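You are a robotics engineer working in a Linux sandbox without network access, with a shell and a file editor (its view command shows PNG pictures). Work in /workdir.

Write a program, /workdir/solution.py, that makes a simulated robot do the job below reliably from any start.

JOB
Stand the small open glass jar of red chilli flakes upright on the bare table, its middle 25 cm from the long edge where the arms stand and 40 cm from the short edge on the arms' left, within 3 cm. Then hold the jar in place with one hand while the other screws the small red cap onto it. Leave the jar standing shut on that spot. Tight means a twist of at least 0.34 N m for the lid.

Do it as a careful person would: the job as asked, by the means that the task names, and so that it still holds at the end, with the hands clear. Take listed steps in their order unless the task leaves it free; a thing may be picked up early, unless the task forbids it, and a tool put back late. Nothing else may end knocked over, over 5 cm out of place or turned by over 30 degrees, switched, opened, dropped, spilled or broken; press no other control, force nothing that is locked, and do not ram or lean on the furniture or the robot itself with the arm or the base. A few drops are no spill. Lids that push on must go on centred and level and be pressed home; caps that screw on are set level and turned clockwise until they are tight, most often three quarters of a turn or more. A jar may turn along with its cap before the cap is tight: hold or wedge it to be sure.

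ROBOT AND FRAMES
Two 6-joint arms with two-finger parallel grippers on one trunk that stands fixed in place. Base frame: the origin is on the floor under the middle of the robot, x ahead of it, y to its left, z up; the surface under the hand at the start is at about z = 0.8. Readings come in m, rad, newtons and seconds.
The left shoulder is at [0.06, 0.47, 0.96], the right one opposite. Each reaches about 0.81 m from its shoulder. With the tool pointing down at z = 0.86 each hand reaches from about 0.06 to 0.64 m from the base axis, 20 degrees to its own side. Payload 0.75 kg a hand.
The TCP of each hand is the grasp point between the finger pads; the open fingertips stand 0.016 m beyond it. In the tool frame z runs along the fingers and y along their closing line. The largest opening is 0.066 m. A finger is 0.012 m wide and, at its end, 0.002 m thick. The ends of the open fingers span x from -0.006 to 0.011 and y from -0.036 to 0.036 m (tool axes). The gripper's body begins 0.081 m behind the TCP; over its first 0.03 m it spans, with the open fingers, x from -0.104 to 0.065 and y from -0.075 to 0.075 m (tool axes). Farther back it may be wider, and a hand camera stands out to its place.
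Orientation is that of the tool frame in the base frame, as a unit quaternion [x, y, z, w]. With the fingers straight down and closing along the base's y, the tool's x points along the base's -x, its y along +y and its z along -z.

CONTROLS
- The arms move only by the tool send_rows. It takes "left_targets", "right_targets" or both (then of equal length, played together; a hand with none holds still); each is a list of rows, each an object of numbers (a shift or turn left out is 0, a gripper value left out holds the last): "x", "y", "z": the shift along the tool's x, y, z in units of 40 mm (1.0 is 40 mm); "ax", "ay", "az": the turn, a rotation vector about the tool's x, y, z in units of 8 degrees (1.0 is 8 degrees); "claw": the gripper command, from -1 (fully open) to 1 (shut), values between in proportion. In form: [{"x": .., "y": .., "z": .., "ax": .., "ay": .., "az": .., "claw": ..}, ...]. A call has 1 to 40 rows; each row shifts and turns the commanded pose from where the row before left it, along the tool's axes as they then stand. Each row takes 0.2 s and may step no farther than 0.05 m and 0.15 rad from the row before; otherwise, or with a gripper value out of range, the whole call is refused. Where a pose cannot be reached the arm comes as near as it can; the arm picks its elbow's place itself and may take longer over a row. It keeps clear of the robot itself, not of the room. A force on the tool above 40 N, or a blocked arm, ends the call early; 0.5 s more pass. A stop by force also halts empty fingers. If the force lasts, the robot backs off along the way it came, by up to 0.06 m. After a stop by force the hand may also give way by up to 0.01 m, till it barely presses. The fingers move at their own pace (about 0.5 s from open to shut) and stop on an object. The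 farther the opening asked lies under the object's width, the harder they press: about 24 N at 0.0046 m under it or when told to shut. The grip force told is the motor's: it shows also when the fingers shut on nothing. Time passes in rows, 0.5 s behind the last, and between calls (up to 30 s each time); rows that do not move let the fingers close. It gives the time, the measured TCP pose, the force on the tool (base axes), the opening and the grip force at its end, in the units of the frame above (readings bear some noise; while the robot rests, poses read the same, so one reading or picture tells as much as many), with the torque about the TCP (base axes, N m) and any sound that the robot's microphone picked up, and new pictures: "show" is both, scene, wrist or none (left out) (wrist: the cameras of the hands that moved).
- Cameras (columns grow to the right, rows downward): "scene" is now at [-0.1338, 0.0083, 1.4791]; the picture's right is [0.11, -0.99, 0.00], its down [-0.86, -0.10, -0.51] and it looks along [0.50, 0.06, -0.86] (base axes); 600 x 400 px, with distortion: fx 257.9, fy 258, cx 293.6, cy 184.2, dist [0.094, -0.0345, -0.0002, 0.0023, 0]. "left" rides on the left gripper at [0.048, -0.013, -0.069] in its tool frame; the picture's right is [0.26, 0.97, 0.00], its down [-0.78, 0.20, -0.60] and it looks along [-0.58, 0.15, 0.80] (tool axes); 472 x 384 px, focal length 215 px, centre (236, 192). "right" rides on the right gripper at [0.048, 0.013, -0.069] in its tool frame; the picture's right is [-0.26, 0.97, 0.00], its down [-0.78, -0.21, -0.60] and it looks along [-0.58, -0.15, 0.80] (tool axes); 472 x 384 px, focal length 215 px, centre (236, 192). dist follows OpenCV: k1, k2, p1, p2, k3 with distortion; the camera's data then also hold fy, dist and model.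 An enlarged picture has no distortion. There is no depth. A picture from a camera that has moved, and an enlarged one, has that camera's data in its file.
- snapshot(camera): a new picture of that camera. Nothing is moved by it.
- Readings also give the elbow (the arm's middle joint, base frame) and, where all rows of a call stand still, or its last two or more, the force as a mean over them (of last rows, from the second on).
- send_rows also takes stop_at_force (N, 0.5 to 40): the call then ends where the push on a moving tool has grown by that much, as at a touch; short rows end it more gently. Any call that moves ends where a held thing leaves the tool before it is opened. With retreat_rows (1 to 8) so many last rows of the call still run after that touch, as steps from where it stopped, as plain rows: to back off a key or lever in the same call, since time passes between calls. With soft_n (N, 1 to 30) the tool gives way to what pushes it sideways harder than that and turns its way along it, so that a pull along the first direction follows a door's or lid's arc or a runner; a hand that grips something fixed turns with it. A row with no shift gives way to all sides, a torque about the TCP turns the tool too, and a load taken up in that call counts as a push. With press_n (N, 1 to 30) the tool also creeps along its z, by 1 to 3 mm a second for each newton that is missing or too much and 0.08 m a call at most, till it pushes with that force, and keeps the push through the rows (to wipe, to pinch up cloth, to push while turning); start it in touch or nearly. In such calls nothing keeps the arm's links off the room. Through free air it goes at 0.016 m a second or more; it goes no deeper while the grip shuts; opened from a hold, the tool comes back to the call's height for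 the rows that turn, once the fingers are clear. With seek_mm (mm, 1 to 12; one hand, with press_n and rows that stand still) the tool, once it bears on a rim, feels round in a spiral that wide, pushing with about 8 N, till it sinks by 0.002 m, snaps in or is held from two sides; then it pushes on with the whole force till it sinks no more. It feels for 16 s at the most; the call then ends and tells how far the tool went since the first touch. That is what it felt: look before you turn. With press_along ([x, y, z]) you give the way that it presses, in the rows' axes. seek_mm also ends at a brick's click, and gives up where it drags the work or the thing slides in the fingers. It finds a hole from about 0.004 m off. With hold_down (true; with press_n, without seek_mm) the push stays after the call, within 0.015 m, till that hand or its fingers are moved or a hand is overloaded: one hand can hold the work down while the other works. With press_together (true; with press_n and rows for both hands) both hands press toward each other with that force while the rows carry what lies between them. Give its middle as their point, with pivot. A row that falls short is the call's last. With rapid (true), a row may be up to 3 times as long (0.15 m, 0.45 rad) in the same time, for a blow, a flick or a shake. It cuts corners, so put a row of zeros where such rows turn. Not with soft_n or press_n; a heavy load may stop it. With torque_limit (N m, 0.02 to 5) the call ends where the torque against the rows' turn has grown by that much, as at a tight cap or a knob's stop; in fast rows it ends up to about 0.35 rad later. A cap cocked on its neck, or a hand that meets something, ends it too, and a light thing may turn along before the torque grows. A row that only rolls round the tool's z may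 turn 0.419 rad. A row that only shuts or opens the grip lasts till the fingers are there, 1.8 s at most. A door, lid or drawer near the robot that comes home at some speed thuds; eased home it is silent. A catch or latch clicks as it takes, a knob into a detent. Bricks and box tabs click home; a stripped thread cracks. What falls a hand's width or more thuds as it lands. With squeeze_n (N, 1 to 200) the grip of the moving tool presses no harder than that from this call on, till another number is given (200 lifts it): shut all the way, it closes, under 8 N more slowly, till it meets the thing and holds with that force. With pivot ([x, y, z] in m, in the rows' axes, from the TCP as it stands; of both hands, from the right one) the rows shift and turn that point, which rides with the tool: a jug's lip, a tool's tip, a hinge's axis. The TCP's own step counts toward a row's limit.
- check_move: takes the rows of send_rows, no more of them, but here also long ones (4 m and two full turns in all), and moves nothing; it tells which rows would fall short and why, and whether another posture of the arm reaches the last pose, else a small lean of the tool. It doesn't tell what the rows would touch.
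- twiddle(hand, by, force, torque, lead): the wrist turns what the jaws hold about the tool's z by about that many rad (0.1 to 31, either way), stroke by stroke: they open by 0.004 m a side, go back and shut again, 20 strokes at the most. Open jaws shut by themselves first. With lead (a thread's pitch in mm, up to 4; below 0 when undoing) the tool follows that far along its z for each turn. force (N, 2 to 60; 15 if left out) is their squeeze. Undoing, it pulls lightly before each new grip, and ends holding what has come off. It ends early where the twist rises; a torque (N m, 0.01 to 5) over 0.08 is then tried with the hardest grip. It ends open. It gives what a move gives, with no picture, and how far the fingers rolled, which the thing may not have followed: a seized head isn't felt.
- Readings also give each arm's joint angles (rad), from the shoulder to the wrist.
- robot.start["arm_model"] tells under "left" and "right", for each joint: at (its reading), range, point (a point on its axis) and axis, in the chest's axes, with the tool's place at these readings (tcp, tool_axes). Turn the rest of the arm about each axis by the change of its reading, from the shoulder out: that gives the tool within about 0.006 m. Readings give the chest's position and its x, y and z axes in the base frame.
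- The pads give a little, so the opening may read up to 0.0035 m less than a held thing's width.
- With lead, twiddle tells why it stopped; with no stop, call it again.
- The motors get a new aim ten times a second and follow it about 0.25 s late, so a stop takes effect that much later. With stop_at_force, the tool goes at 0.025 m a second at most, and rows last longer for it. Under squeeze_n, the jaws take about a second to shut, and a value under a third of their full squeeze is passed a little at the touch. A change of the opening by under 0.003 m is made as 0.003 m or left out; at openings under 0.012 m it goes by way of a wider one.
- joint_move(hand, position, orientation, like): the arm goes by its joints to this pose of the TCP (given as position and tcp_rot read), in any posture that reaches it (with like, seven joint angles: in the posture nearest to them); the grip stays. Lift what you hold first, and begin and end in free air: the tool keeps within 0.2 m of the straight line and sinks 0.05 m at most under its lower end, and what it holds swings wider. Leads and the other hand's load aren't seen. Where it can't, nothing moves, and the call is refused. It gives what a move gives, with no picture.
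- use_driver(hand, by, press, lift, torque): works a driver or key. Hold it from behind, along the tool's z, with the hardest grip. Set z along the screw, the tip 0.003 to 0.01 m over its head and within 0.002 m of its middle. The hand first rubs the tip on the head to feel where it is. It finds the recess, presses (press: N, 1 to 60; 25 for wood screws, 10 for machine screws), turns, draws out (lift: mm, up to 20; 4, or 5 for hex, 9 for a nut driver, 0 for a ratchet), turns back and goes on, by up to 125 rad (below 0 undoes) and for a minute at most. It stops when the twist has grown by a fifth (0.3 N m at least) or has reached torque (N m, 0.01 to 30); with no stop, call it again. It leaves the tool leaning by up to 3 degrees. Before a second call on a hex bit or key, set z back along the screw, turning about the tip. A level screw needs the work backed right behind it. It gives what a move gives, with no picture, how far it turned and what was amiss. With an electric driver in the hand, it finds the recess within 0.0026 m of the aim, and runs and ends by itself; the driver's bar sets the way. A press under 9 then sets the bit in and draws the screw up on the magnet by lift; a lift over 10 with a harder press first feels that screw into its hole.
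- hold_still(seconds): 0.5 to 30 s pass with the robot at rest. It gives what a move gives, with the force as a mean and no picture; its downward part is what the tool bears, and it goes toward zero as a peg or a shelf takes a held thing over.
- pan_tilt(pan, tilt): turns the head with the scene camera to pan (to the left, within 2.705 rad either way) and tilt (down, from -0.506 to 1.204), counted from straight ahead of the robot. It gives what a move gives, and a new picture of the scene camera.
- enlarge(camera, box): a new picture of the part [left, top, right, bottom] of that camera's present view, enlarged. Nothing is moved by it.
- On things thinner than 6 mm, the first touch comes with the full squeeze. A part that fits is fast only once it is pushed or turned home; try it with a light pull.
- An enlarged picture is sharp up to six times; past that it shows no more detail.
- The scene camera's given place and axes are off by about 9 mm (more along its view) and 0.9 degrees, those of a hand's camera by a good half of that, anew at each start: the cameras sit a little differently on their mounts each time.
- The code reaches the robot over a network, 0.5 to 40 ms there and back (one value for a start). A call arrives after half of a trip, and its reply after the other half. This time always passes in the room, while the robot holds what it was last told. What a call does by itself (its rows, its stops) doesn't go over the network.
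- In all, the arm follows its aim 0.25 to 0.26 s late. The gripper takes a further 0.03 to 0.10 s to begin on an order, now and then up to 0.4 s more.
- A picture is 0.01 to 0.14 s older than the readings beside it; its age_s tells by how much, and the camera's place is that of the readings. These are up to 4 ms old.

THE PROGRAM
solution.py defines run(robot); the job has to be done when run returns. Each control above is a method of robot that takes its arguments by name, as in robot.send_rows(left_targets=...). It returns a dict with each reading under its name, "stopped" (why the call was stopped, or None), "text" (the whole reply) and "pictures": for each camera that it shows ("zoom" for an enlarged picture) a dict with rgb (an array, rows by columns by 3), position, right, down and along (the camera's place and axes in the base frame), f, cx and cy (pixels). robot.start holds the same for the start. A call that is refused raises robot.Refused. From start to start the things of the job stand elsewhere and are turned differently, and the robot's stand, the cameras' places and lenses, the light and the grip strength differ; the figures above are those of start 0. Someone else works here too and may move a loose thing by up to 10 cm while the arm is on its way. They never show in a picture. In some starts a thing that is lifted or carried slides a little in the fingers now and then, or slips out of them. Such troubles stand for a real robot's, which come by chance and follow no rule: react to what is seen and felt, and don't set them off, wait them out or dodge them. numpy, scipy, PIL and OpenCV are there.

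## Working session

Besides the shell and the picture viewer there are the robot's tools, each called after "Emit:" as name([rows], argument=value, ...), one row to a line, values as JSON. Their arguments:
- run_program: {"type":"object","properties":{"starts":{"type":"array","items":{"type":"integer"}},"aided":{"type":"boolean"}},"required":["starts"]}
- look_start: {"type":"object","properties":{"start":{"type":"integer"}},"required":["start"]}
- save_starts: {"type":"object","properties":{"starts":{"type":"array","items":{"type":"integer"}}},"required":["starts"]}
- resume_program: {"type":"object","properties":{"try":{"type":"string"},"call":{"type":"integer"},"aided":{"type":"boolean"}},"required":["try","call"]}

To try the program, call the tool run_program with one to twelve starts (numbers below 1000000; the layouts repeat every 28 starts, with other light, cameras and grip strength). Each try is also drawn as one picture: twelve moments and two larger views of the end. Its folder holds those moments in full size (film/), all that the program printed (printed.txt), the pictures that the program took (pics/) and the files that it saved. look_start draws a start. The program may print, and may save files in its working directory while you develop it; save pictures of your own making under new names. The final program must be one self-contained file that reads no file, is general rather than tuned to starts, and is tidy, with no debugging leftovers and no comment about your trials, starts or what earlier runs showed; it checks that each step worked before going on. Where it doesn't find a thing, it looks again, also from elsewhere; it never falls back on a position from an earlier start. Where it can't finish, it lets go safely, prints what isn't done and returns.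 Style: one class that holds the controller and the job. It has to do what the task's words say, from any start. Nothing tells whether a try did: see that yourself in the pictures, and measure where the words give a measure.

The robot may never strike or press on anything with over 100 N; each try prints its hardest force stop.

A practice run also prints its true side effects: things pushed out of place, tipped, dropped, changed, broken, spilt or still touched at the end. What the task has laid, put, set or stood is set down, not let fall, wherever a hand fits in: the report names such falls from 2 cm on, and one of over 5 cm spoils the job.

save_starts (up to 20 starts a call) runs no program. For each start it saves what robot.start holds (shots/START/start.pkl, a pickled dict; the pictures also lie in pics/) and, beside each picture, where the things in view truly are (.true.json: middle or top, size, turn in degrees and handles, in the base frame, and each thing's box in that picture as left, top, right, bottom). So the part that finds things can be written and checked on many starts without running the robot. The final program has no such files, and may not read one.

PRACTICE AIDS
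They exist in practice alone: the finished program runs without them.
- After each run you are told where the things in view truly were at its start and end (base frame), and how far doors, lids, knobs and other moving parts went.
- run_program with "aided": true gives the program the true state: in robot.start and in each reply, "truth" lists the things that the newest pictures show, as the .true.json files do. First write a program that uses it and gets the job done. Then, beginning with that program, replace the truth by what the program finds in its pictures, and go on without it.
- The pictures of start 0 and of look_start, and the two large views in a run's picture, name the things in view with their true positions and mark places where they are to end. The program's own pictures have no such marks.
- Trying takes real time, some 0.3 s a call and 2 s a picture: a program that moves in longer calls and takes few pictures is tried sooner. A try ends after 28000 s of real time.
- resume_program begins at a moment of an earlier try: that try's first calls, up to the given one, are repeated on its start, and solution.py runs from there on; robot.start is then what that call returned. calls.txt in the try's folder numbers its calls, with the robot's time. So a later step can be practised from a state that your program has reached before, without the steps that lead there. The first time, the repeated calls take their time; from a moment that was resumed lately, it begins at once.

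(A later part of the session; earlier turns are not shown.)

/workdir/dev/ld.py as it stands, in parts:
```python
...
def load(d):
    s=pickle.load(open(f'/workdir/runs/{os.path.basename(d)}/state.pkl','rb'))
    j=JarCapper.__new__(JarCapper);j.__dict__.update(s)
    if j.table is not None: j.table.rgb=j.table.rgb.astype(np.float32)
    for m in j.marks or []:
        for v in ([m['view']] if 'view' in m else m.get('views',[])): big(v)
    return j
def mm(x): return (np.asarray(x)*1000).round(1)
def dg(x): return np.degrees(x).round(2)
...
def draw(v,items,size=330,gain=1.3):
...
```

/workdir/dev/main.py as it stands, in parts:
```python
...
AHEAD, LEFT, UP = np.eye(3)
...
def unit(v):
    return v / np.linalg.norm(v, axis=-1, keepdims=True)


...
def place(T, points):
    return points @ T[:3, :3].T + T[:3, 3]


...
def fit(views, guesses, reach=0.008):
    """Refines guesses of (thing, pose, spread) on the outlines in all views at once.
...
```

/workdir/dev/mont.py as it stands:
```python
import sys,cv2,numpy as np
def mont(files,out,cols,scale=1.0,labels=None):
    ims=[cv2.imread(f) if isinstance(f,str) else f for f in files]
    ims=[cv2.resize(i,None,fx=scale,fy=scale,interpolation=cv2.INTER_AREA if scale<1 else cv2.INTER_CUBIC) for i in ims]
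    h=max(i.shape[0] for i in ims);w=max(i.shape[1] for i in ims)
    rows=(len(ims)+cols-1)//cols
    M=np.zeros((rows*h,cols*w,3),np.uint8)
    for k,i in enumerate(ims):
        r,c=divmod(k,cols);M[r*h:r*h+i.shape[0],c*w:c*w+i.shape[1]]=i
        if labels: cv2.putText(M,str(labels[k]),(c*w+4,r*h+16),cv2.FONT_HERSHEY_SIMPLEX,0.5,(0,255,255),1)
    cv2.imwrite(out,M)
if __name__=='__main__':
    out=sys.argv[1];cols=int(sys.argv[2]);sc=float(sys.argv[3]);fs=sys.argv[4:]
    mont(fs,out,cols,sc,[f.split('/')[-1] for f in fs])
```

```bash
cd /workdir; cut -c1-210 runs/020_start1/out.txt | head -190
```

```text
== prepare #0 t 0.0
== withdraw #0 t 0.0
    drive #1 l send at [ 327.4  441.7 1143.3] miss [ 2.6 -0.  -3.3] 1.2 F [12.7, -3.3, 8.0] tw 0.08 rMz 0.00 gap 66.0 el 1.58 t 2.9
== withdraw #1 t 2.9
    drive #2 r send at [ 328.6 -442.3 1145. ] miss [ 1.4  0.4 -5. ] 1.4 F [2.0, 0.9, -8.6]  rMz -0.03 gap 66.0 el 1.57 t 5.0
    drive #11 l send at [329.4 298.8 984.1] miss [ 0.6  1.2 -4.1] 0.8 F [1.7, 0.3, 5.7] tw -0.03 rMz -0.01 gap 66.0 el 1.95 t 9.0
  look #12 left 80 change [-4.4 -2.6  7.1] [-1.9  1.6  1.3] play [-0. -0. -0.  0.  0.  0.]
    drive #13 l send at [451.2 149.3 963.6] miss [-1.2  0.7 -3.6] 0.6 F [-16.0, 13.4, -5.9] tw 0.02 rMz -0.02 gap 66.0 el 1.11 t 16.0
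  look #14 left 80 change [ 1.6 -0.6 -2.1] [-0.2 -0.7 -0.3] play [-0. -0. -0. -0. -0.  0.]
    drive #15 l send at [350.2 119.1 958. ] miss [-0.2  0.9  2. ] 0.2 F [13.1, -14.3, 1.8] tw -0.01 rMz -0.03 gap 66.0 el 1.44 t 23.8
  look #16 left 80 change [-3.3 -3.  -1.3] [ 0.1 -0.1 -0. ] play [ 0.  -0.  -0.  -0.1  0.   0. ]
== withdraw #16 t 24.6
    drive #17 l send at [313.5 157.  999.6] miss [ 1.9 -1.2  0.4] 0.3 F [6.2, -7.7, -2.5] tw 0.03 rMz -0.05 gap 66.0 el 1.58 t 27.1
    drive #18 l send at [ 329.1  442.5 1139.5] miss [ 0.9 -0.8  0.5] 0.7 F [10.8, -0.8, 5.4] tw 0.04 rMz -0.03 gap 66.0 el 1.61 t 30.6
    drive #19 r send at [ 330.1 -252.4 1023.3] miss [-0.1  2.4 -3.3] 0.9 F [1.3, 0.4, 6.5]  rMz 0.01 gap 66.0 el 1.74 t 34.4
  look #20 right 80 change [-2.5 -2.3  3.9] [-4.1 -2.1  7.3] play [ 0.  -0.   0.  -0.   0.  -0.1]
    drive #21 r send at [359.  -49.  999.7] miss [ 1.  -1.   0.3] 0.2 F [-15.7, -22.3, -8.2]  rMz 0.01 gap 66.0 el 0.86 t 40.5
  look #22 right 80 change [ 8.3  5.  -3.7] [ 0.8 -0.5  0.3] play [-0.   0.  -0.   0.  -0.1 -0. ]
    drive #23 r send at [ 452.2   48.8 1002.2] miss [-2.2  1.2 -2.2] 0.6 F [3.8, 4.0, 6.5]  rMz -0.03 gap 66.0 el 0.85 t 44.4
  look #24 right 80 change [ 0.4 -1.4 -1. ] [ 0.  -0.2 -0. ] play [ 0.  -0.  -0.  -0.1  0.   0. ]
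== withdraw #24 t 45.1
    drive #25 r send at [ 328.6 -441.9 1139.9] miss [ 1.4 -0.   0.1] 1.2 F [11.5, 2.0, 7.1]  rMz -0.11 gap 66.0 el 1.59 t 49.4
  goal [462.3 123.6 800. ] errors [-0.6  0.1 -1.3  2.4  1.1  0.3] [ 1.5  0.2  0.  -4.6 -0.1 -5.3] -0.2
== withdraw #25 t 49.4
== take_cap #25 t 49.4
== search jar #25 t 49.4
  locate #27 jar shares [0.13 0.11 0.11]
  locate #28 jar shares [0.64 0.63 0.64] foot [ 390.3 -166.   806.8] tilt [ 0.7 -0.1] -truth [ 0.9 -4.1 -1.2] (tilt 0)
== search cap #28 t 49.4
  locate #30 cap shares [0.98 0.98 0.98] foot [350.7  65.7 799.5] tilt [0.  0.4] -truth [ 0.7 -4.2 -0.5] (tilt 0)
    drive #31 l send at [351.9  67.  958.2] miss [-1.2 -1.2 -0.1] 0.7 F [-10.3, 15.9, -1.7] tw 0.02 rMz -0.08 gap 66.0 el 1.20 t 55.5
  look #32 left 80 change [-0.3 -1.   0.3] [-0.1 -0.2  0. ] play [-0. -0. -0. -0. -0. -0.]
  locate #32 cap shares [1.] foot [349.4  66.  800.2] tilt [-0.2 -0.8] -truth [-0.6 -4.1  0.2] (tilt 0)
    drive #33 l send at [351.1  62.6 859.8] miss [-1.7  3.2 -1.1] 0.4 F [1.1, -3.2, 5.7] tw -0.02 rMz -0.09 gap 66.0 el 1.37 t 59.3
  look #34 left 80 change [-2.9  1.6  0.4] [-0.  -0.   0.2] play [-0.  -0.1  0.  -0.  -0.   0.1]
  locate #34 cap shares [1.] foot [348.   65.8 800.2] tilt [-0.6 -0.8] -truth [-2.1 -4.3  0.2] (tilt 0) tcp-foot [ 0.6 -1.  56.3] gap 66.0
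    drive #35 l send at [348.2  65.  818.1] miss [-0.4  0.5  0.5] 0.3 F [2.8, -3.4, 6.7] tw -0.01 rMz -0.02 gap 66.0 el 1.39 t 63.0
  locate #36 cap shares [0.98] foot [348.2  65.7 799.8] tilt [-0.6 -0.3] -truth [-1.9 -4.4 -0.2] (tilt 0) tcp-foot [-0.  -0.7 18.3] gap 65.8
== shut cap #36 t 63.7
  locate #38 cap shares [0.97 0.97 0.97 0.97] foot [348.6  64.8 799.5] tilt [-1.6  0.8] -truth [-1.6 -4.1 -0.5] (tilt 0) tcp-foot [-0.3 -0.1 18.6] gap 37.3
    drive #39 l send at [347.3  61.7 833.6] miss [ 1.6  2.8 -0.5] 0.5 F [-3.1, 4.4, -5.8] tw -0.02 rMz 0.00 gap 37.3 el 1.33 t 67.6
  locate #40 cap shares [0.97 0.97 0.97 0.97] foot [347.   61.5 815.6] tilt [0.8 0.5] -truth [-1.8 -4.4 -0.4] (tilt 2) tcp-foot [ 0.4 -0.2 18.5] gap 37.3
    drive #41 l send at [399.9 357.6 828.8] miss [2.6 5.6 4.7] 0.8 F [12.9, -5.7, -4.8] tw 0.07 rMz -0.05 gap 37.3 el 2.03 t 72.2
== stand_jar #41 t 72.2
== search jar #41 t 72.2
  locate #43 jar shares [0.14 0.09 0.14]
  locate #44 jar shares [0.66 0.66 0.66] foot [ 388.5 -166.1  808.1] tilt [ 0.8 -0.2] -truth [-0.8 -4.3  0.1] (tilt 0)
== choose_spot #44 t 72.2
  spot [462.3 123.6 800. ] bowl [ 0.384 -0.164  0.8  ] room 19.8
== fetch_jar #44 t 72.2
    drive #45 r send at [ 333.3 -217.5  997.3] miss [ 0.1  0.5 -4.3] 0.6 F [0.9, 0.0, 6.6]  rMz -0.01 gap 66.0 el 2.12 t 75.8
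  look #46 right 79 change [-0.3  1.1 -0.3] [ 0.  -0.1  0.2] play [ 0.   0.  -0.   0.  -0.  -0.2]
  locate #46 jar shares [0.38] foot [ 386.7 -168.2  810.1] tilt [0.8 0.3] -truth [-2.6 -5.9  2.1] (tilt 0)
    drive #47 r send at [ 351.9 -194.   940.1] miss [ 3.6 -3.1 -1.4] 0.5 F [0.2, 3.5, 7.2]  rMz 0.01 gap 66.0 el 2.15 t 78.5
    drive #48 r send at [ 354.6 -196.3  937.7] miss [ 0.9 -0.8  1. ] 0.3 F [2.2, 1.5, 6.5]  rMz -0.03 gap 66.0 el 2.15 t 79.2
  look #49 right 58 change [ 0.  -0.1 -0.4] [-0.1 -0.1  0. ] play [ 0.   0.   0.   0.  -0.1 -0.1]
  locate #49 jar shares [0.51] foot [ 387.3 -168.   809.7] tilt [0.5 0.3] -truth [-2.3 -5.8  1.7] (tilt 0)
    drive #50 r send at [ 388.  -166.7  862.1] miss [-0.7 -1.3  2.7] 0.4 F [-10.5, -8.0, 3.6]  rMz -0.04 gap 66.0 el 2.08 t 83.4
  locate #51 jar shares [0.3] foot [ 389.  -168.   807.5] tilt [1.6 1.2] -truth [ 0.4 -5.  -0.5] (tilt 0) tcp-foot [-0.6  1.6 54.3] gap 66.0
== shut jar #51 t 84.1
  locate #53 jar shares [0.42 0.42 0.4  0.1 ] foot [ 387.5 -168.5  807.7] tilt [2.5 1.5] -truth [-0.3 -5.2 -0.3] (tilt 0) tcp-foot [ 1.8  2.  54.2] gap 41.5
    drive #54 r send at [ 387.9 -168.7  868.2] miss [-1.   0.8  5.8] 1.0 F [12.1, 10.9, -7.2]  rMz -0.05 gap 41.5 el 2.11 t 87.8
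  locate #55 jar shares [0.53 0.53 0.53 0.06] foot [ 390.2 -169.2  813.5] tilt [-0.7  0.9] -truth [ 0.6 -4.4 -0.5] (tilt 3) tcp-foot [-2.4  0.2 54.8] gap 41.5
    drive #56 r send at [ 383.6 -171.5  944.3] miss [2.3 2.3 3.5] 0.6 F [0.5, 0.1, -11.6]  rMz 0.02 gap 41.2 el 2.02 t 90.4
  locate #57 jar shares [0.64 0.64 0.65 0.13] foot [ 385.2 -170.8  889.4] tilt [ 0.5 -0.2] -truth [ 1.6 -3.  -2.6] (tilt 2) tcp-foot [-1.7 -0.8 55.8] gap 41.2
    drive #58 r send at [383.9 -45.1 945.5] miss [-0.6  0.5  3.3] 0.6 F [-10.6, -14.3, -3.4]  rMz 0.01 gap 41.1 el 1.62 t 93.7
== set_down jar #58 t 93.7
    drive #59 r send at [379.6  97.  864.6] miss [1.4 1.3 3.2] 0.5 F [-12.4, -23.1, -1.0]  rMz -0.03 gap 41.1 el 1.04 t 97.0
  locate #60 jar shares [0.56 0.55 0.53 0.15] foot [381.4  97.4 808.3] tilt [-2.9 -2.6] -truth [-1.1 -4.9  1.2] (tilt 4) tcp-foot [-1.8 -0.1 56.1] gap 41.1
    drive #61 r send at [384.4 103.3 857. ] miss [-0.7 -1.2 -4. ] 0.8 F [-15.2, -23.7, 1.0]  rMz 0.07 gap 41.1 el 0.89 t 99.3
    drive #63 r send at [383.9 100.7 867. ] miss [ 0.1  0.4 10. ] 1.4 F [11.1, 21.2, -5.9]  rMz 0.05 gap 66.0 el 1.28 t 101.7
    drive #64 r join at [381.   98.3 864.6] miss [ 2.9  2.7 12.4] 1.3 F [10.3, 16.6, -7.1]  rMz 0.04 gap 66.0 el 1.51 t 103.0
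== hold_jar #64 t 103.0
    drive #65 r send at [382.2  98.5 868.3] miss [1.7 2.6 8.7] 0.7 F [2.0, 4.0, 5.5]  rMz -0.03 gap 66.0 el 1.60 t 104.4
    drive #66 r send at [384.8 100.  875.7] miss [-0.9  1.1  1.3] 0.5 F [-1.8, -1.9, -8.9]  rMz -0.06 gap 66.0 el 1.59 t 105.5
  look #67 right unplaced change [0.5 0.3 0.6] [ 0. -0.  0.] play 
  locate #67 jar shares [0.3] foot [383.6  98.6 801.1] tilt [ 0.1 -0.1] -truth [-1.3 -7.5  1.1] (tilt 0) tcp-foot [ 1.6  1.7 75.2] gap 66.0
    drive #68 r send at [384.5  96.9 859.4] miss [-0.9  1.7  3.7] 0.4 F [1.0, 1.8, 6.1]  rMz 0.01 gap 66.0 el 1.60 t 108.5
    drive #69 r send at [381.2  98.2 857.2] miss [2.5 0.5 5.9] 0.8 F [7.4, 10.0, -9.2]  rMz -0.05 gap 66.0 el 1.60 t 109.8
    drive #70 r send at [384.1 100.5 865.8] miss [-0.4 -1.8 -2.6] 0.3 F [-1.0, -1.0, -9.5]  rMz 0.04 gap 66.0 el 1.59 t 110.8
  locate #71 jar shares [0.38] foot [386.1 103.6 803.1] tilt [-0.2 -0.5] -truth [ 0.9 -2.8  3.1] (tilt 0) tcp-foot [-1.4 -3.2 63.3] gap 66.0
== shut jar #71 t 111.5
  locate #73 jar shares [0.39 0.4  0.17 0.11] foot [385.9 100.8 803.3] tilt [-0.2 -0.8] -truth [-0.3 -5.9  2.3] (tilt 0) tcp-foot [-0.3 -0.3 64.8] gap 39.9
    drive #74 r send at [387.  100.8 878.4] miss [-1.1  0.6  1.7] 0.2 F [4.7, 9.3, -13.1]  rMz -0.06 gap 39.9 el 1.58 t 115.1
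== set_down jar #74 t 115.1
    drive #75 r send at [463.6 120.7 870.8] miss [-1.2  3.5  6. ] 0.7 F [-13.5, -17.5, 5.6]  rMz -0.02 gap 39.9 el 1.25 t 117.0
    drive #76 r send at [463.  123.3 871.9] miss [-0.7  0.9  5. ] 0.9 F [-12.7, -18.6, 4.2]  rMz 0.02 gap 39.9 el 1.24 t 117.7
    drive #77 r send at [462.2 125.2 876.3] miss [ 0.1 -1.   0.6] 0.2 F [4.3, 6.4, -10.4]  rMz 0.00 gap 39.9 el 1.23 t 119.1
  locate #78 jar shares [0.44 0.44 0.14 0.14] foot [461.9 124.6 812.1] tilt [0.4 0.1] -truth [-0.7 -5.3  2.1] (tilt 1) tcp-foot [ 0.4  0.7 64.8] gap 39.9
    drive #79 r send at [462.3 125.  866.7] miss [-0.1 -0.9 -4.8] 1.0 F [-6.1, -7.6, 7.0]  rMz -0.07 gap 39.9 el 1.23 t 123.4
== hold_jar #80 t 124.4
    drive #81 r send at [462.6 125.3 874.3] miss [-0.1  0.4 -0.3] 0.5 F [-1.3, -2.0, -8.2]  rMz 0.05 gap 65.9 el 1.23 t 125.5
  look #82 right unplaced change [0.4 0.3 1.4] [ 0.1 -0.1 -0. ] play 
  locate #82 jar shares [0.32] foot [461.7 124.6 801.6] tilt [-0.3 -0.5] -truth [-0.5 -5.8  1.6] (tilt 0) tcp-foot [ 1.2  0.9 74.3] gap 65.9
    drive #83 r send at [460.9 126.3 866.7] miss [ 0.8 -1.7 -3.1] 0.7 F [1.0, -2.0, 6.8]  rMz 0.02 gap 65.9 el 1.23 t 128.3
    drive #84 r send at [461.4 125.6 864.4] miss [ 0.3 -1.  -0.8] 0.9 F [-6.3, -7.4, 4.4]  rMz 0.02 gap 65.9 el 1.23 t 129.0
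    drive #85 r send at [463.1 123.5 861.8] miss [-1.4  1.1  1.8] 0.9 F [1.3, 4.2, 2.9]  rMz -0.07 gap 65.9 el 1.23 t 129.7
  locate #86 jar shares [0.52] foot [462.2 125.  801.8] tilt [-0.1 -0.3] -truth [ 0.1 -5.3  1.8] (tilt 0) tcp-foot [ 0.8 -1.9 59.4] gap 65.9
== shut jar #86 t 130.5
  locate #88 jar shares [0.51 0.51 0.13 0.1 ] foot [463.4 123.3 801.8] tilt [ 0.3 -0.2] -truth [-0.3 -5.8  1.8] (tilt 0) tcp-foot [-0.2 -0.7 58.8] gap 40.4
== bring_cap #88 t 132.7
  locate #89 cap shares [0.97 0.97 0.97 0.97] foot [400.5 359.6 812.3] tilt [1.2 1.6] -truth [ 0.7 -4.2  0.3] (tilt 2) tcp-foot [ 0.2 -0.1 19.6] gap 37.3
    drive #90 l send at [388.5 190.5 935.1] miss [-1.1 -2.6 -0.5] 0.3 F [-10.7, 10.6, -2.9] tw -0.00 rMz 0.08 gap 37.3 el 1.57 t 137.1
  locate #91 cap shares [0.96 0.96 0.96 0.96] foot [388.8 191.  915.7] tilt [-0.   0.2] -truth [-1.2 -3.9 -0.3] (tilt 2) tcp-foot [-0.4 -0.8 19.9] gap 37.3
== seat_cap #91 t 137.8
    drive #92 l send at [464.1 121.2 933.7] miss [-0.4  0.9 -0.1] 0.5 F [-17.5, 16.9, -5.2] tw -0.03 rMz 0.07 gap 37.3 el 0.94 t 140.3
  gauge #94 off [ 2.5 -3.7 11.2] tilts [0.5 0.2] [ 1.6 -1.3] [0.5  0.96] held | truth [ 2. -3. 12.] 0 2 yaw -86.0 -90.0
    drive #95 l send at [461.1 124.2 922.1] miss [0.6 0.6 5. ] 1.2 F [20.5, -17.9, 0.9] tw 0.00 rMz 0.05 gap 37.3 el 1.03 t 142.2
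    drive #96 l send at [461.3 124.8 925.8] miss [ 0.3 -0.1  1.4] 0.3 F [19.3, -18.5, 1.4] tw 0.03 rMz 0.06 gap 37.3 el 1.04 t 142.9
  gauge #98 off [-0.8  0.2  3.5] tilts [0.5 0.2] [0.6 0.5] [0.5  0.98] held | truth [-1.  1.  4.] 0 1 yaw -86.0 -90.0
    drive #99 l send at [461.1 124.8 926.1] miss [ 0.8 -0.2 -0.2] 0.2 F [5.4, -4.7, -4.7] tw 0.04 rMz 0.05 gap 37.3 el 1.04 t 144.7
  gauge #101 off [-0.6  0.   4.1] tilts [0.3 0.2] [0.3 0.1] [0.52 0.98] held | truth [-1.  1.  5.] 0 1 yaw -86.0 -90.0
    drive #102 l send at [461.2 124.8 926.4] miss [ 0.5  0.2 -0.4] 0.1 F [5.6, -4.8, -3.1] tw 0.05 rMz 0.06 gap 37.3 el 1.04 t 146.4
  gauge #104 off [-0.6  0.1  4.6] tilts [0.5 0.1] [-0.1  0. ] [0.51 0.97] held | truth [-1.  0.  5.] 0 1 yaw -86.0 -90.0
    drive #105 l send at [462.  124.7 926.9] miss [-0.3  0.  -0.2] 0.6 F [19.7, -17.0, 1.2] tw 0.02 rMz 0.03 gap 37.3 el 1.04 t 148.2
  gauge #107 off [ 0.3 -0.3  4.7] tilts [0.3 0.3] [-0.8 -0.1] [0.5  0.98] held | truth [0. 0. 5.] 0 1 yaw -86.0 -91.0
    drive #108 l send at [461.2 124.4 914. ] miss [0.  0.6 3.1] 0.4 F [-10.6, 10.3, -0.5] tw 0.00 rMz 0.04 gap 37.3 el 1.04 t 151.6
  gauge #110 off [-1.1 -0.1 -8.2] tilts [0.7 0.3] [ 0.8 -1. ] [0.49 0.96] held | truth [-1.  0. -8.] 0 2 yaw -86.0 -90.0
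    drive #111 l send at [460.8 123.5 910.6] miss [0.2 1.  0.5] 0.3 F [5.9, -6.2, 8.6] tw -0.03 rMz 0.12 gap 37.3 el 1.05 t 153.6
== let_cap_settle #111 t 153.6
  gauge #114 off [ -0.5  -0.2 -12. ] tilts [ 0.5 -0.6] [ 0.3 -0.6] [0.5 1. ] free | truth [  0.   0. -11.] 1 1 yaw -87.0 -91.0
== screw_cap #114 t 155.2
== regrip_cap #114 t 155.2
    drive #116 l send at [458.9 126.  905.1] miss [ 1.2 -1.8  2.1] 0.6 F [0.6, -1.0, 3.7] tw -0.03 rMz -0.03 gap 48.4 el 1.06 t 159.3
  locate #117 cap shares [0.58]
Setback: the cap isn't where it was.
== regroup #117 t 160.0
== withdraw #117 t 160.0
    drive #119 l send at [458.7 125.4 946.8] miss [ 0.4  0.5 -1.8] 0.4 F [-0.1, 0.5, -9.2] tw 0.01 rMz 0.04 gap 66.0 el 0.96 t 163.4
    drive #120 l send at [ 419.6  159.7 1002. ] miss [ 1.6 -1.1 -2. ] 0.3 F [15.2, -13.2, 2.7] tw 0.04 rMz -0.01 gap 66.0 el 1.16 t 164.7
    drive #121 l send at [ 327.8  444.2 1139.6] miss [ 2.2 -2.5  0.4] 0.9 F [12.1, -2.3, 7.6] tw 0.04 rMz 0.04 gap 66.0 el 1.60 t 169.2
== screw_cap #121 t 169.2
== regrip_cap #121 t 169.2
    drive #123 l send at [ 324.6  445.5 1139.4] miss [ 2.5 -1.1 -0. ] 0.4 F [5.0, 0.7, -0.4] tw -0.02 rMz 0.00 gap 48.0 el 1.61 t 173.7
  locate #124 cap shares [0.]
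Setback: the cap isn't where it was.
== regroup #124 t 174.4
== withdraw #124 t 174.4
== screw_cap #125 t 175.4
== regrip_cap #125 t 175.4
    drive #127 l send at [ 324.   445.4 1139.7] miss [ 0.  -0.  -0.1] 0.1 F [6.6, 0.4, 3.9] tw -0.03 rMz 0.02 gap 48.0 el 1.61 t 177.0
  locate #128 cap shares [0.]
Setback: the cap isn't where it was.
== regroup #128 t 177.8
== withdraw #128 t 177.8
== screw_cap #129 t 178.7
== regrip_cap #129 t 178.7
    drive #131 l send at [ 324.2  446.2 1140. ] miss [ 0.  -0.  -0.1] 0.1 F [3.7, 0.0, -0.1] tw -0.05 rMz -0.01 gap 48.0 el 1.61 t 180.4
  locate #132 cap shares [0.]
Setback: the cap isn't where it was.
== regroup #132 t 181.1
== withdraw #132 t 181.1
```

View /workdir/runs/020_start1/film.png

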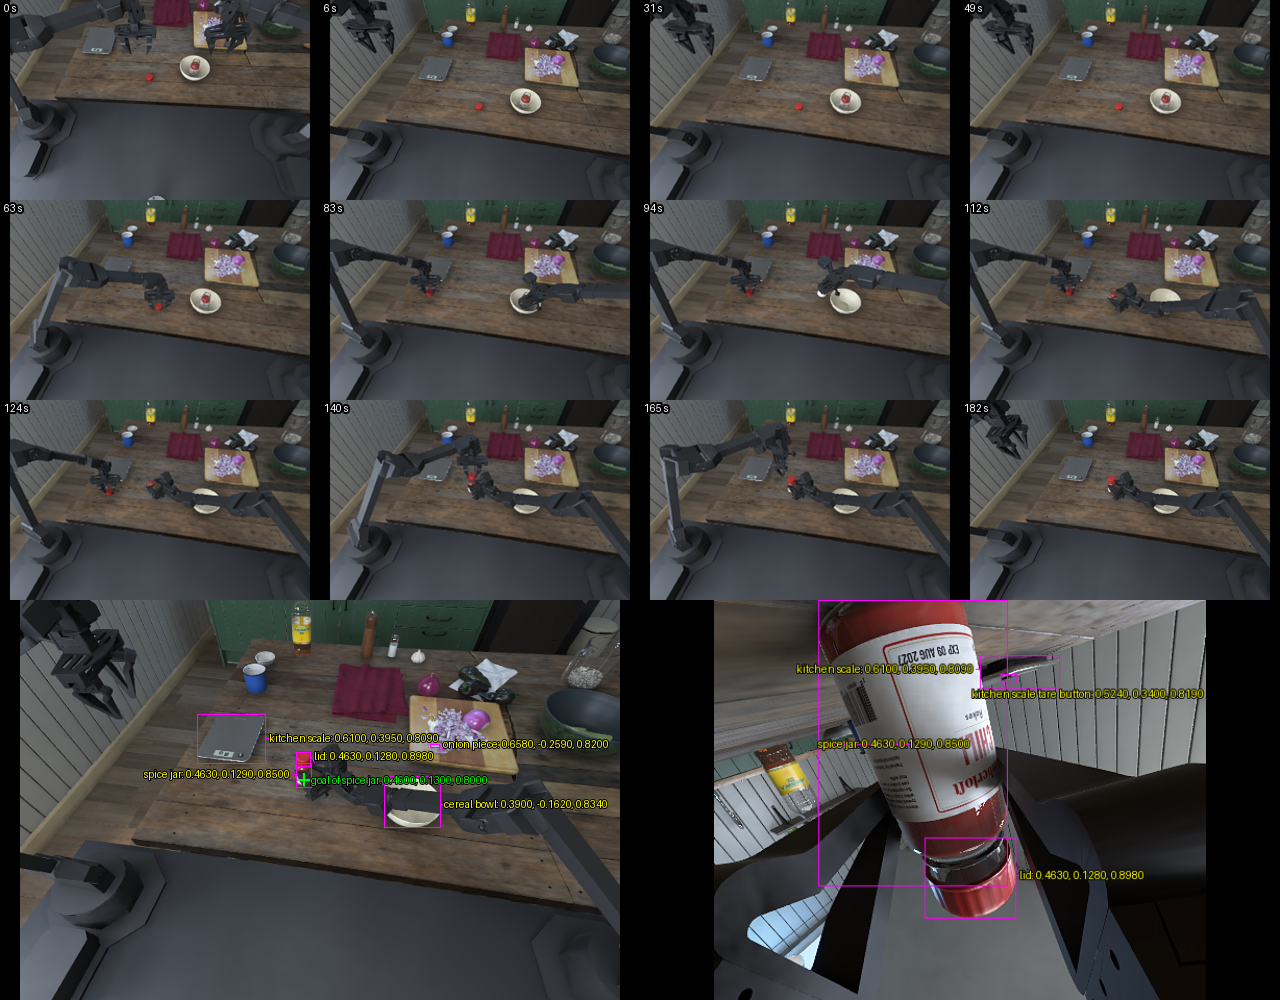

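```bash
cd /workdir/dev; cat > v.py <<'E'
from ld import *
j=load(sys.argv[1]);calls=[int(a) for a in sys.argv[2:]];ims=[];lab=[]
for m in j.marks:
    if m['call'] not in calls: continue
    if m['tag']=='locate':
        th=cap if m['name']=='cap' else jar
        p=m['pose']
        if p is None:
            p=m['starts'][0]
            for k in range(2): (p,),_=fit([m['view']],[(th,p,m['spread'])])
        ims.append(draw(m['view'],[(th,p)]));lab.append(m['call'])
    else:
        for v in m['views']: ims.append(draw(v,[(jar,m['jar']),(cap,m['cap'])]));lab.append(m['call'])
mont(ims,'o.png',min(4,len(ims)),1,lab)
E
python3 v.py 020_start1 46 51 67 71 82 86 114 117 57 78; cut -c1-200 ../runs/020_start2/out.txt | sed -n '/== stand_jar/,/Setback/p' | grep -v '^    drive'
```

```text
== stand_jar #47 t 77.2
== search jar #47 t 77.2
  locate #49 jar shares [0.14 0.1  0.09]
  locate #50 jar shares [0.65 0.65 0.65] foot [ 397.4 -224.6  807.9] tilt [ 0.7 -0. ] -truth [ 8.  -1.6 -0.1] (tilt 0)
== choose_spot #50 t 77.2
  spot [469.  124.4 800. ] bowl [ 0.392 -0.222  0.8  ] room 49.9
== fetch_jar #50 t 77.2
  look #52 right 80 change [ 0.3  0.7 -1. ] [ 0.1 -0.1  0. ] play [-0.  -0.  -0.1  0.  -0.1 -0.1]
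  locate #52 jar shares [0.32] foot [ 396.6 -224.3  807.3] tilt [ 0.7 -0. ] -truth [ 7.2 -1.3 -0.7] (tilt 0)
  look #54 right 64 change [-0.1  0.5 -0.5] [-0.1  0.1 -0. ] play [-0.  -0.  -0.1  0.  -0.   0. ]
  locate #54 jar shares [0.46] foot [ 396.1 -224.6  807.7] tilt [0.9 0.3] -truth [ 6.8 -1.2 -0.3] (tilt 0)
  locate #57 jar shares [0.38] foot [ 397.1 -222.9  805.5] tilt [2.4 0.7] -truth [ 9.2  0.6 -2.5] (tilt 0) tcp-foot [-0.6 -1.8 57.1] gap 66.1
== shut jar #57 t 89.0
  locate #59 jar shares [0.41 0.42 0.12 0.12] foot [ 400.  -226.8  804.6] tilt [2.4 1.7] -truth [10.  -0.3 -3.4] (tilt 0) tcp-foot [-1.9  1.1 58. ] gap 42.0
  locate #61 jar shares [0.5  0.49 0.11 0.06] foot [ 398.7 -224.6  814.8] tilt [ 0.7 -0.9] -truth [ 9.3  0.6 -3.2] (tilt 3) tcp-foot [-2.8 -2.  57.4] gap 42.0
  locate #63 jar shares [0.53 0.52 0.55 0.04] foot [ 399.9 -228.9  887.7] tilt [-0.1  0.1] -truth [ 9.9  0.2 -5.3] (tilt 3) tcp-foot [-4.  -1.2 59. ] gap 42.0
== set_down jar #64 t 98.9
  locate #70 jar shares [0.57 0.57 0.57 0.12] foot [430.8  69.  812.7] tilt [-0.4  0.6] -truth [ 8.4  2.6 -2.3] (tilt 2) tcp-foot [-3.  -2.1 57.5] gap 42.0
== hold_jar #75 t 114.2
  look #78 right unplaced change [-0.1  0.3  0.9] [ 0. -0.  0.] play 
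  locate #78 jar shares [0.36] foot [431.1  73.3 802.2] tilt [-0.3 -1.2] -truth [5.8 3.3 2.2] (tilt 0) tcp-foot [ 0.1 -3.  75.5] gap 66.1
  locate #81 jar shares [0.41] foot [430.4  72.3 802.4] tilt [-0.1 -1. ] -truth [5.4 2.5 2.4] (tilt 0) tcp-foot [ 1.6  1.9 63.1] gap 66.1
== shut jar #81 t 121.8
  locate #83 jar shares [0.4  0.41 0.15 0.15] foot [429.6  70.  802.2] tilt [ 0.4 -1.3] -truth [ 4.  -0.1  1.2] (tilt 1) tcp-foot [ 3.1  4.4 64.8] gap 38.6
== set_down jar #84 t 125.4
  locate #88 jar shares [0.43 0.43 0.15 0.15] foot [468.4 123.4 809.5] tilt [0.4 0.4] -truth [ 4.8 -0.2  1.5] (tilt 1) tcp-foot [ 3.2  6.3 64.6] gap 38.4
== hold_jar #90 t 134.2
  look #92 right unplaced change [-0.1 -0.3 -0.1] [ 0. -0. -0.] play 
  locate #92 jar shares [0.37] foot [473.1 127.2 802. ] tilt [-0.2 -0.9] -truth [5.9 3.4 2. ] (tilt 0) tcp-foot [-1.5 -2.6 77.5] gap 66.1
  locate #94 jar shares [0.4] foot [472.7 127.3 802.8] tilt [-0.3 -1.1] -truth [5.4 3.3 2.8] (tilt 0) tcp-foot [ 2.3 -0.2 64.3] gap 66.1
== shut jar #94 t 138.9
  locate #96 jar shares [0.4  0.39 0.16 0.15] foot [474.9 127.4 803.5] tilt [-0.7 -3.7] -truth [5.3 2.2 3.3] (tilt 1) tcp-foot [ 0.8  0.  63.9] gap 38.6
== set_down jar #97 t 144.1
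  locate #99 jar shares [0.39 0.39 0.16 0.16] foot [468.  123.2 808.3] tilt [0.1 0.2] -truth [6.1 1.3 3.3] (tilt 4) tcp-foot [ 1.5  4.2 63.8] gap 38.6
== hold_jar #103 t 151.4
  look #105 right unplaced change [-0.1 -0.2 -0.1] [-0.  0. -0.] play 
  locate #105 jar shares [0.34] foot [470.  126.6 801.9] tilt [-0.1 -0.7] -truth [5.9 3.  1.9] (tilt 0) tcp-foot [ 1.1  1.4 77.9] gap 65.8
  locate #107 jar shares [0.44] foot [469.7 127.  802.8] tilt [-0.  -0.9] -truth [5.7 3.2 2.8] (tilt 0) tcp-foot [ 0.  -0.1 61.2] gap 65.8
== shut jar #107 t 156.3
  locate #109 jar shares [0.48 0.46 0.18 0.17] foot [470.  127.5 803.3] tilt [-0.7 -2.5] -truth [5.4 2.3 3.2] (tilt 0) tcp-foot [-0.5 -0.7 60.6] gap 39.2
== set_down jar #110 t 161.6
  locate #112 jar shares [0.47 0.47 0.18 0.16] foot [468.4 124.5 808.5] tilt [-0.9 -1.2] -truth [5.6 1.5 3.5] (tilt 2) tcp-foot [-0.4  1.2 60.5] gap 39.2
== hold_jar #116 t 168.9
  look #118 right unplaced change [-0.2 -0.5 -0.2] [-0.1  0.  -0.1] play 
  locate #118 jar shares [0.37] foot [470.8 125.6 802.1] tilt [-0.1 -0.9] -truth [5.7 1.9 2.1] (tilt 0) tcp-foot [ 1.7  2.2 75.6] gap 66.1
  locate #122 jar shares [0.45] foot [471.  126.2 803. ] tilt [-0.4 -1.3] -truth [5.7 2.1 3. ] (tilt 0) tcp-foot [ 0.3  0.1 62.1] gap 66.1
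== shut jar #122 t 177.4
  locate #124 jar shares [0.46 0.46 0.17 0.17] foot [471.4 127.  803.2] tilt [-0.9 -2.7] -truth [5.6 1.7 3.2] (tilt 0) tcp-foot [-0.3 -0.2 61.7] gap 38.9
== bring_cap #124 t 179.7
  locate #125 cap shares [0.98 0.97 0.97 0.98] foot [409.1 362.8 820.4] tilt [-2.3 -0.8] -truth [ 6.7 -2.3 -0.6] (tilt 2) tcp-foot [-0.4 -0.2 16.6] gap 37.2
  locate #127 cap shares [1. 1. 1. 1.] foot [392.7 190.5 912.8] tilt [-0.5  0.8] -truth [ 6.7 -2.4 -1.2] (tilt 1) tcp-foot [ 0.1  0.  17. ] gap 37.2
== seat_cap #127 t 184.9
  gauge #130 off [-2.3  1.6 12.4] tilts [-1.  -3.1] [2.9 0.3] [0.46 0.96] held | truth [-2.  1. 15.] 0 2 yaw -71.0 -90.0
  gauge #137 off [-0.1 -0.8  5.1] tilts [-0.8 -2.9] [-1.1 -4.3] [0.44 0.94] held | truth [ 0. -2.  8.] 0 5 yaw -71.0 -90.0
  gauge #140 off [-0.2  1.2  6.7] tilts [-0.6 -2.5] [-0.6 -3.4] [0.45 0.96] held | truth [0. 1. 9.] 0 5 yaw -71.0 -90.0
  gauge #143 off [ 0.2 -1.9  6.4] tilts [-0.7 -2.9] [-0.8 -3.6] [0.47 0.93] held | truth [ 1. -3.  9.] 0 5 yaw -71.0 -90.0
  gauge #146 off [-2.1  1.   7.2] tilts [-0.7 -2.5] [-2.1 -4.4] [0.45 0.97] held | truth [-2. -1.  9.] 0 5 yaw -71.0 -90.0
  gauge #149 off [ 0.4 -1.   5.5] tilts [-0.8 -2.8] [-1.3 -3.8] [0.46 0.96] held | truth [ 1. -3.  8.] 0 5 yaw -71.0 -90.0
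  gauge #152 off [-0.7  0.6 -3.5] tilts [-0.5 -2.6] [-0.5 -4.3] [0.45 0.96] held | truth [ 0. -1. -1.] 0 5 yaw -71.0 -90.0
== let_cap_settle #153 t 206.7
  gauge #156 off [ -0.1   0.7 -12.6] tilts [-0.7 -1.8] [0.7 0.6] [0.46 1.  ] free | truth [ -1.   0. -11.] 0 0 yaw -71.0 -103.0
== screw_cap #156 t 208.4
== regrip_cap #156 t 208.4
  locate #159 cap shares [0.58]
Setback: the cap isn't where it was.
```

View /workdir/dev/o.png

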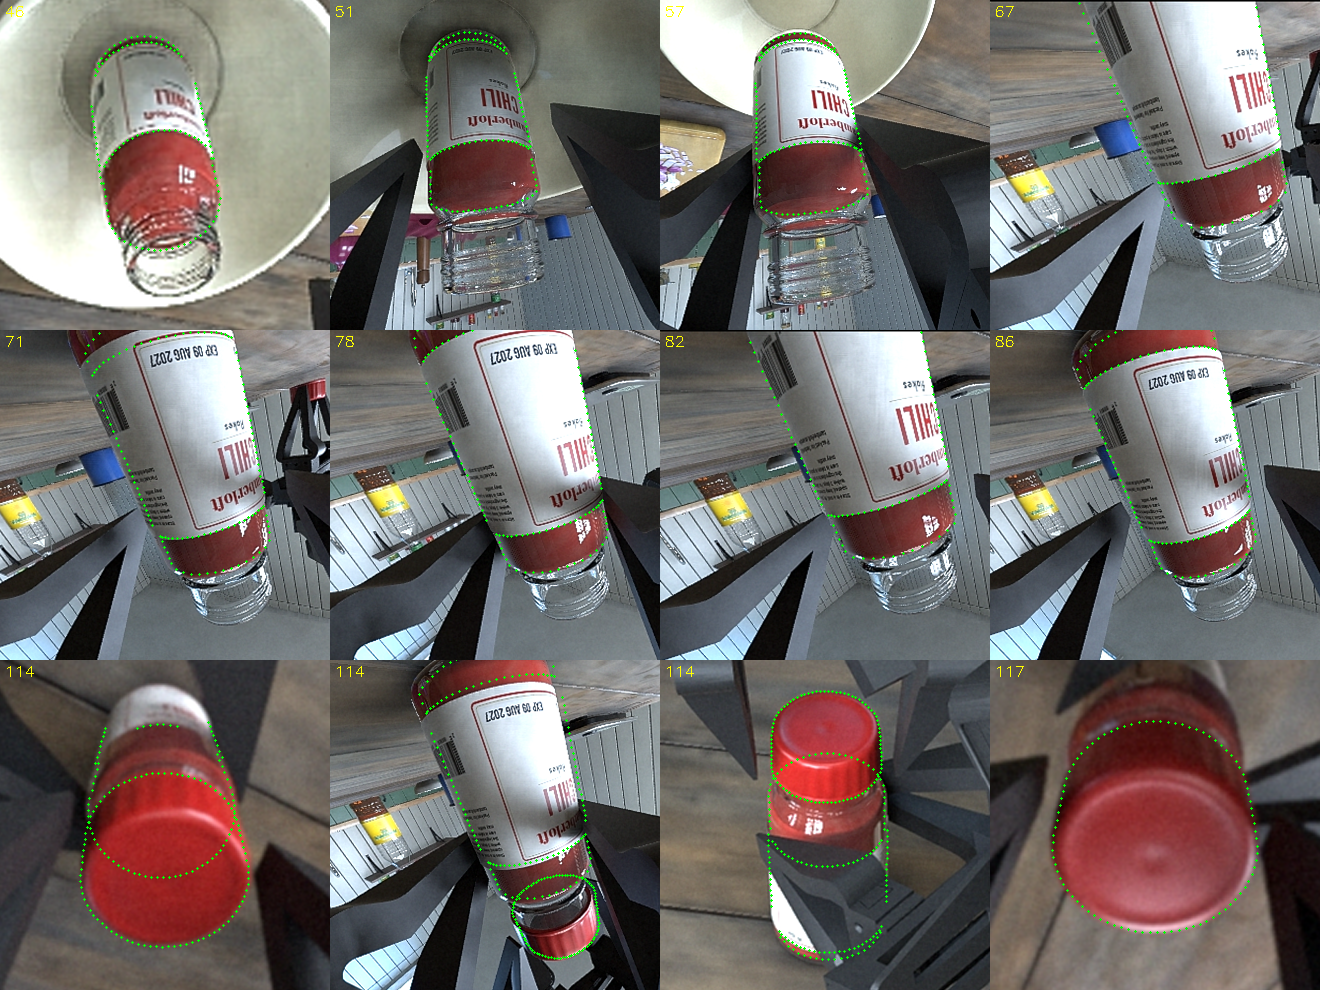

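```bash
cd /workdir/dev; cat > t.py <<'E'
from ld import *
ims=[];lab=[]
for d in ['020_start1','020_start2']:
    j=load(d)
    for m in j.marks:
        if m['tag']!='locate' or m['name']!='jar' or m['pose'] is None: continue
        v=m['view']
        if v.rgb.shape[1]>500: continue
        T=m['tool']['right'];z=T[:3,2];h=unit(z*[1,1,0]);y=np.cross(UP,h)
        p=m['pose']
        for k in range(4): (p,),(sh,)=fit([v],[(jar,p,(0.01,0.01,0.3))],0.003)
        tr=m['truth']['spice jar']
        print(d[-7:],m['call'],'pitch %.0f'%-np.degrees(np.arcsin(z[2])),'share %.2f'%sh,'tilt along %.1f side %.1f'%(dg(p[:3,2]@h),dg(p[:3,2]@y)),'truth',tr['tilt'],'mid-truth',mm(place(p,0.05*UP)-tr['centre']),'gap',mm(m['gap']['right']))
        if d[-1]=='2' and m['call'] in (81,94,96,109): ims.append(draw(v,[(jar,p)],600));lab.append(m['call'])
mont(ims,'o.png',2,1,lab)
E
python3 t.py
```

```text
_start1 46 pitch 60 share 0.38 tilt along 1.1 side -0.2 truth 0 mid-truth [-2.6 -6.   2.3] gap 66.0
_start1 49 pitch 60 share 0.51 tilt along 0.5 side -0.1 truth 0 mid-truth [-2.3 -5.8  1.8] gap 66.0
_start1 51 pitch 60 share 0.34 tilt along 2.8 side -0.8 truth 0 mid-truth [-0.7 -5.3 -0.4] gap 66.0
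_start1 53 pitch 60 share 0.40 tilt along 2.9 side -0.5 truth 0 mid-truth [-0.3 -5.2 -0.3] gap 41.5
_start1 55 pitch 58 share 0.53 tilt along 0.0 side 1.2 truth 3 mid-truth [ 0.6 -4.3 -0.5] gap 41.5
_start1 57 pitch 58 share 0.64 tilt along 0.3 side -0.5 truth 2 mid-truth [ 0.9 -3.5 -1.8] gap 41.2
_start1 60 pitch 58 share 0.54 tilt along -3.8 side 0.9 truth 4 mid-truth [-1.1 -4.9  1.2] gap 41.1
_start1 67 pitch 12 share 0.29 tilt along -0.3 side -0.1 truth 0 mid-truth [-1.2 -7.3  1.4] gap 66.0
_start1 71 pitch 12 share 0.39 tilt along -1.6 side 0.0 truth 0 mid-truth [ 0.8 -3.   3.5] gap 66.0
_start1 73 pitch 11 share 0.40 tilt along -0.7 side -0.2 truth 0 mid-truth [-0.3 -6.   2.4] gap 39.9
_start1 78 pitch 12 share 0.44 tilt along 0.4 side -0.3 truth 1 mid-truth [-0.7 -5.3  2.1] gap 39.9
_start1 82 pitch 12 share 0.32 tilt along -0.9 side -0.0 truth 0 mid-truth [-0.5 -5.8  1.9] gap 65.9
_start1 86 pitch 12 share 0.52 tilt along -0.1 side -0.0 truth 0 mid-truth [ 0.1 -5.3  1.8] gap 65.9
_start1 88 pitch 12 share 0.51 tilt along 0.1 side -0.4 truth 0 mid-truth [-0.3 -5.9  1.8] gap 40.4
_start2 52 pitch 60 share 0.33 tilt along 1.2 side -0.2 truth 0 mid-truth [ 6.4 -1.9  0.1] gap 66.1
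_start2 54 pitch 59 share 0.46 tilt along 0.9 side -0.2 truth 0 mid-truth [ 6.8 -1.3 -0.2] gap 66.1
_start2 57 pitch 60 share 0.40 tilt along 2.8 side -1.8 truth 0 mid-truth [ 8.7  0.9 -3.1] gap 66.1
_start2 59 pitch 60 share 0.41 tilt along 3.0 side 0.0 truth 0 mid-truth [10.1 -0.3 -3.4] gap 42.0
_start2 61 pitch 57 share 0.50 tilt along 0.1 side -1.2 truth 3 mid-truth [ 9.3  0.7 -3.3] gap 42.0
_start2 63 pitch 58 share 0.52 tilt along 0.1 side 0.1 truth 3 mid-truth [ 9.6  0.  -3.8] gap 42.0
_start2 70 pitch 58 share 0.59 tilt along 0.2 side 0.7 truth 2 mid-truth [ 8.4  2.6 -2.2] gap 42.0
_start2 78 pitch 12 share 0.38 tilt along -2.5 side -0.2 truth 0 mid-truth [5.5 3.  2.8] gap 66.1
_start2 81 pitch 12 share 0.40 tilt along -0.7 side -0.5 truth 0 mid-truth [5.4 2.5 2.3] gap 66.1
_start2 83 pitch 12 share 0.43 tilt along -0.8 side -1.1 truth 1 mid-truth [ 4.  -0.2  1.2] gap 38.6
_start2 88 pitch 13 share 0.43 tilt along 0.5 side -0.1 truth 1 mid-truth [ 4.8 -0.2  1.5] gap 38.4
_start2 92 pitch 12 share 0.35 tilt along -2.0 side -0.1 truth 0 mid-truth [5.7 3.3 2.6] gap 66.1
_start2 94 pitch 12 share 0.37 tilt along -3.7 side -0.6 truth 0 mid-truth [4.9 2.5 3.3] gap 66.1
_start2 96 pitch 11 share 0.39 tilt along -3.4 side -1.5 truth 1 mid-truth [5.3 2.2 3.4] gap 38.6
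_start2 99 pitch 15 share 0.39 tilt along 0.2 side 0.1 truth 4 mid-truth [6.1 1.3 3.3] gap 38.6
_start2 105 pitch 12 share 0.33 tilt along -2.0 side -0.2 truth 0 mid-truth [5.6 2.7 2.4] gap 65.8
_start2 107 pitch 12 share 0.42 tilt along -3.0 side -0.5 truth 0 mid-truth [5.2 2.5 3.3] gap 65.8
_start2 109 pitch 12 share 0.48 tilt along -2.5 side -0.9 truth 0 mid-truth [5.4 2.3 3.2] gap 39.2
_start2 112 pitch 14 share 0.47 tilt along -1.5 side 0.1 truth 2 mid-truth [5.6 1.5 3.5] gap 39.2
_start2 118 pitch 12 share 0.37 tilt along -1.5 side -0.2 truth 0 mid-truth [5.6 1.9 2.5] gap 66.1
_start2 122 pitch 12 share 0.43 tilt along -3.0 side -0.4 truth 0 mid-truth [5.3 1.6 3.5] gap 66.1
_start2 124 pitch 12 share 0.46 tilt along -2.7 side -0.8 truth 0 mid-truth [5.6 1.7 3.2] gap 38.9
```

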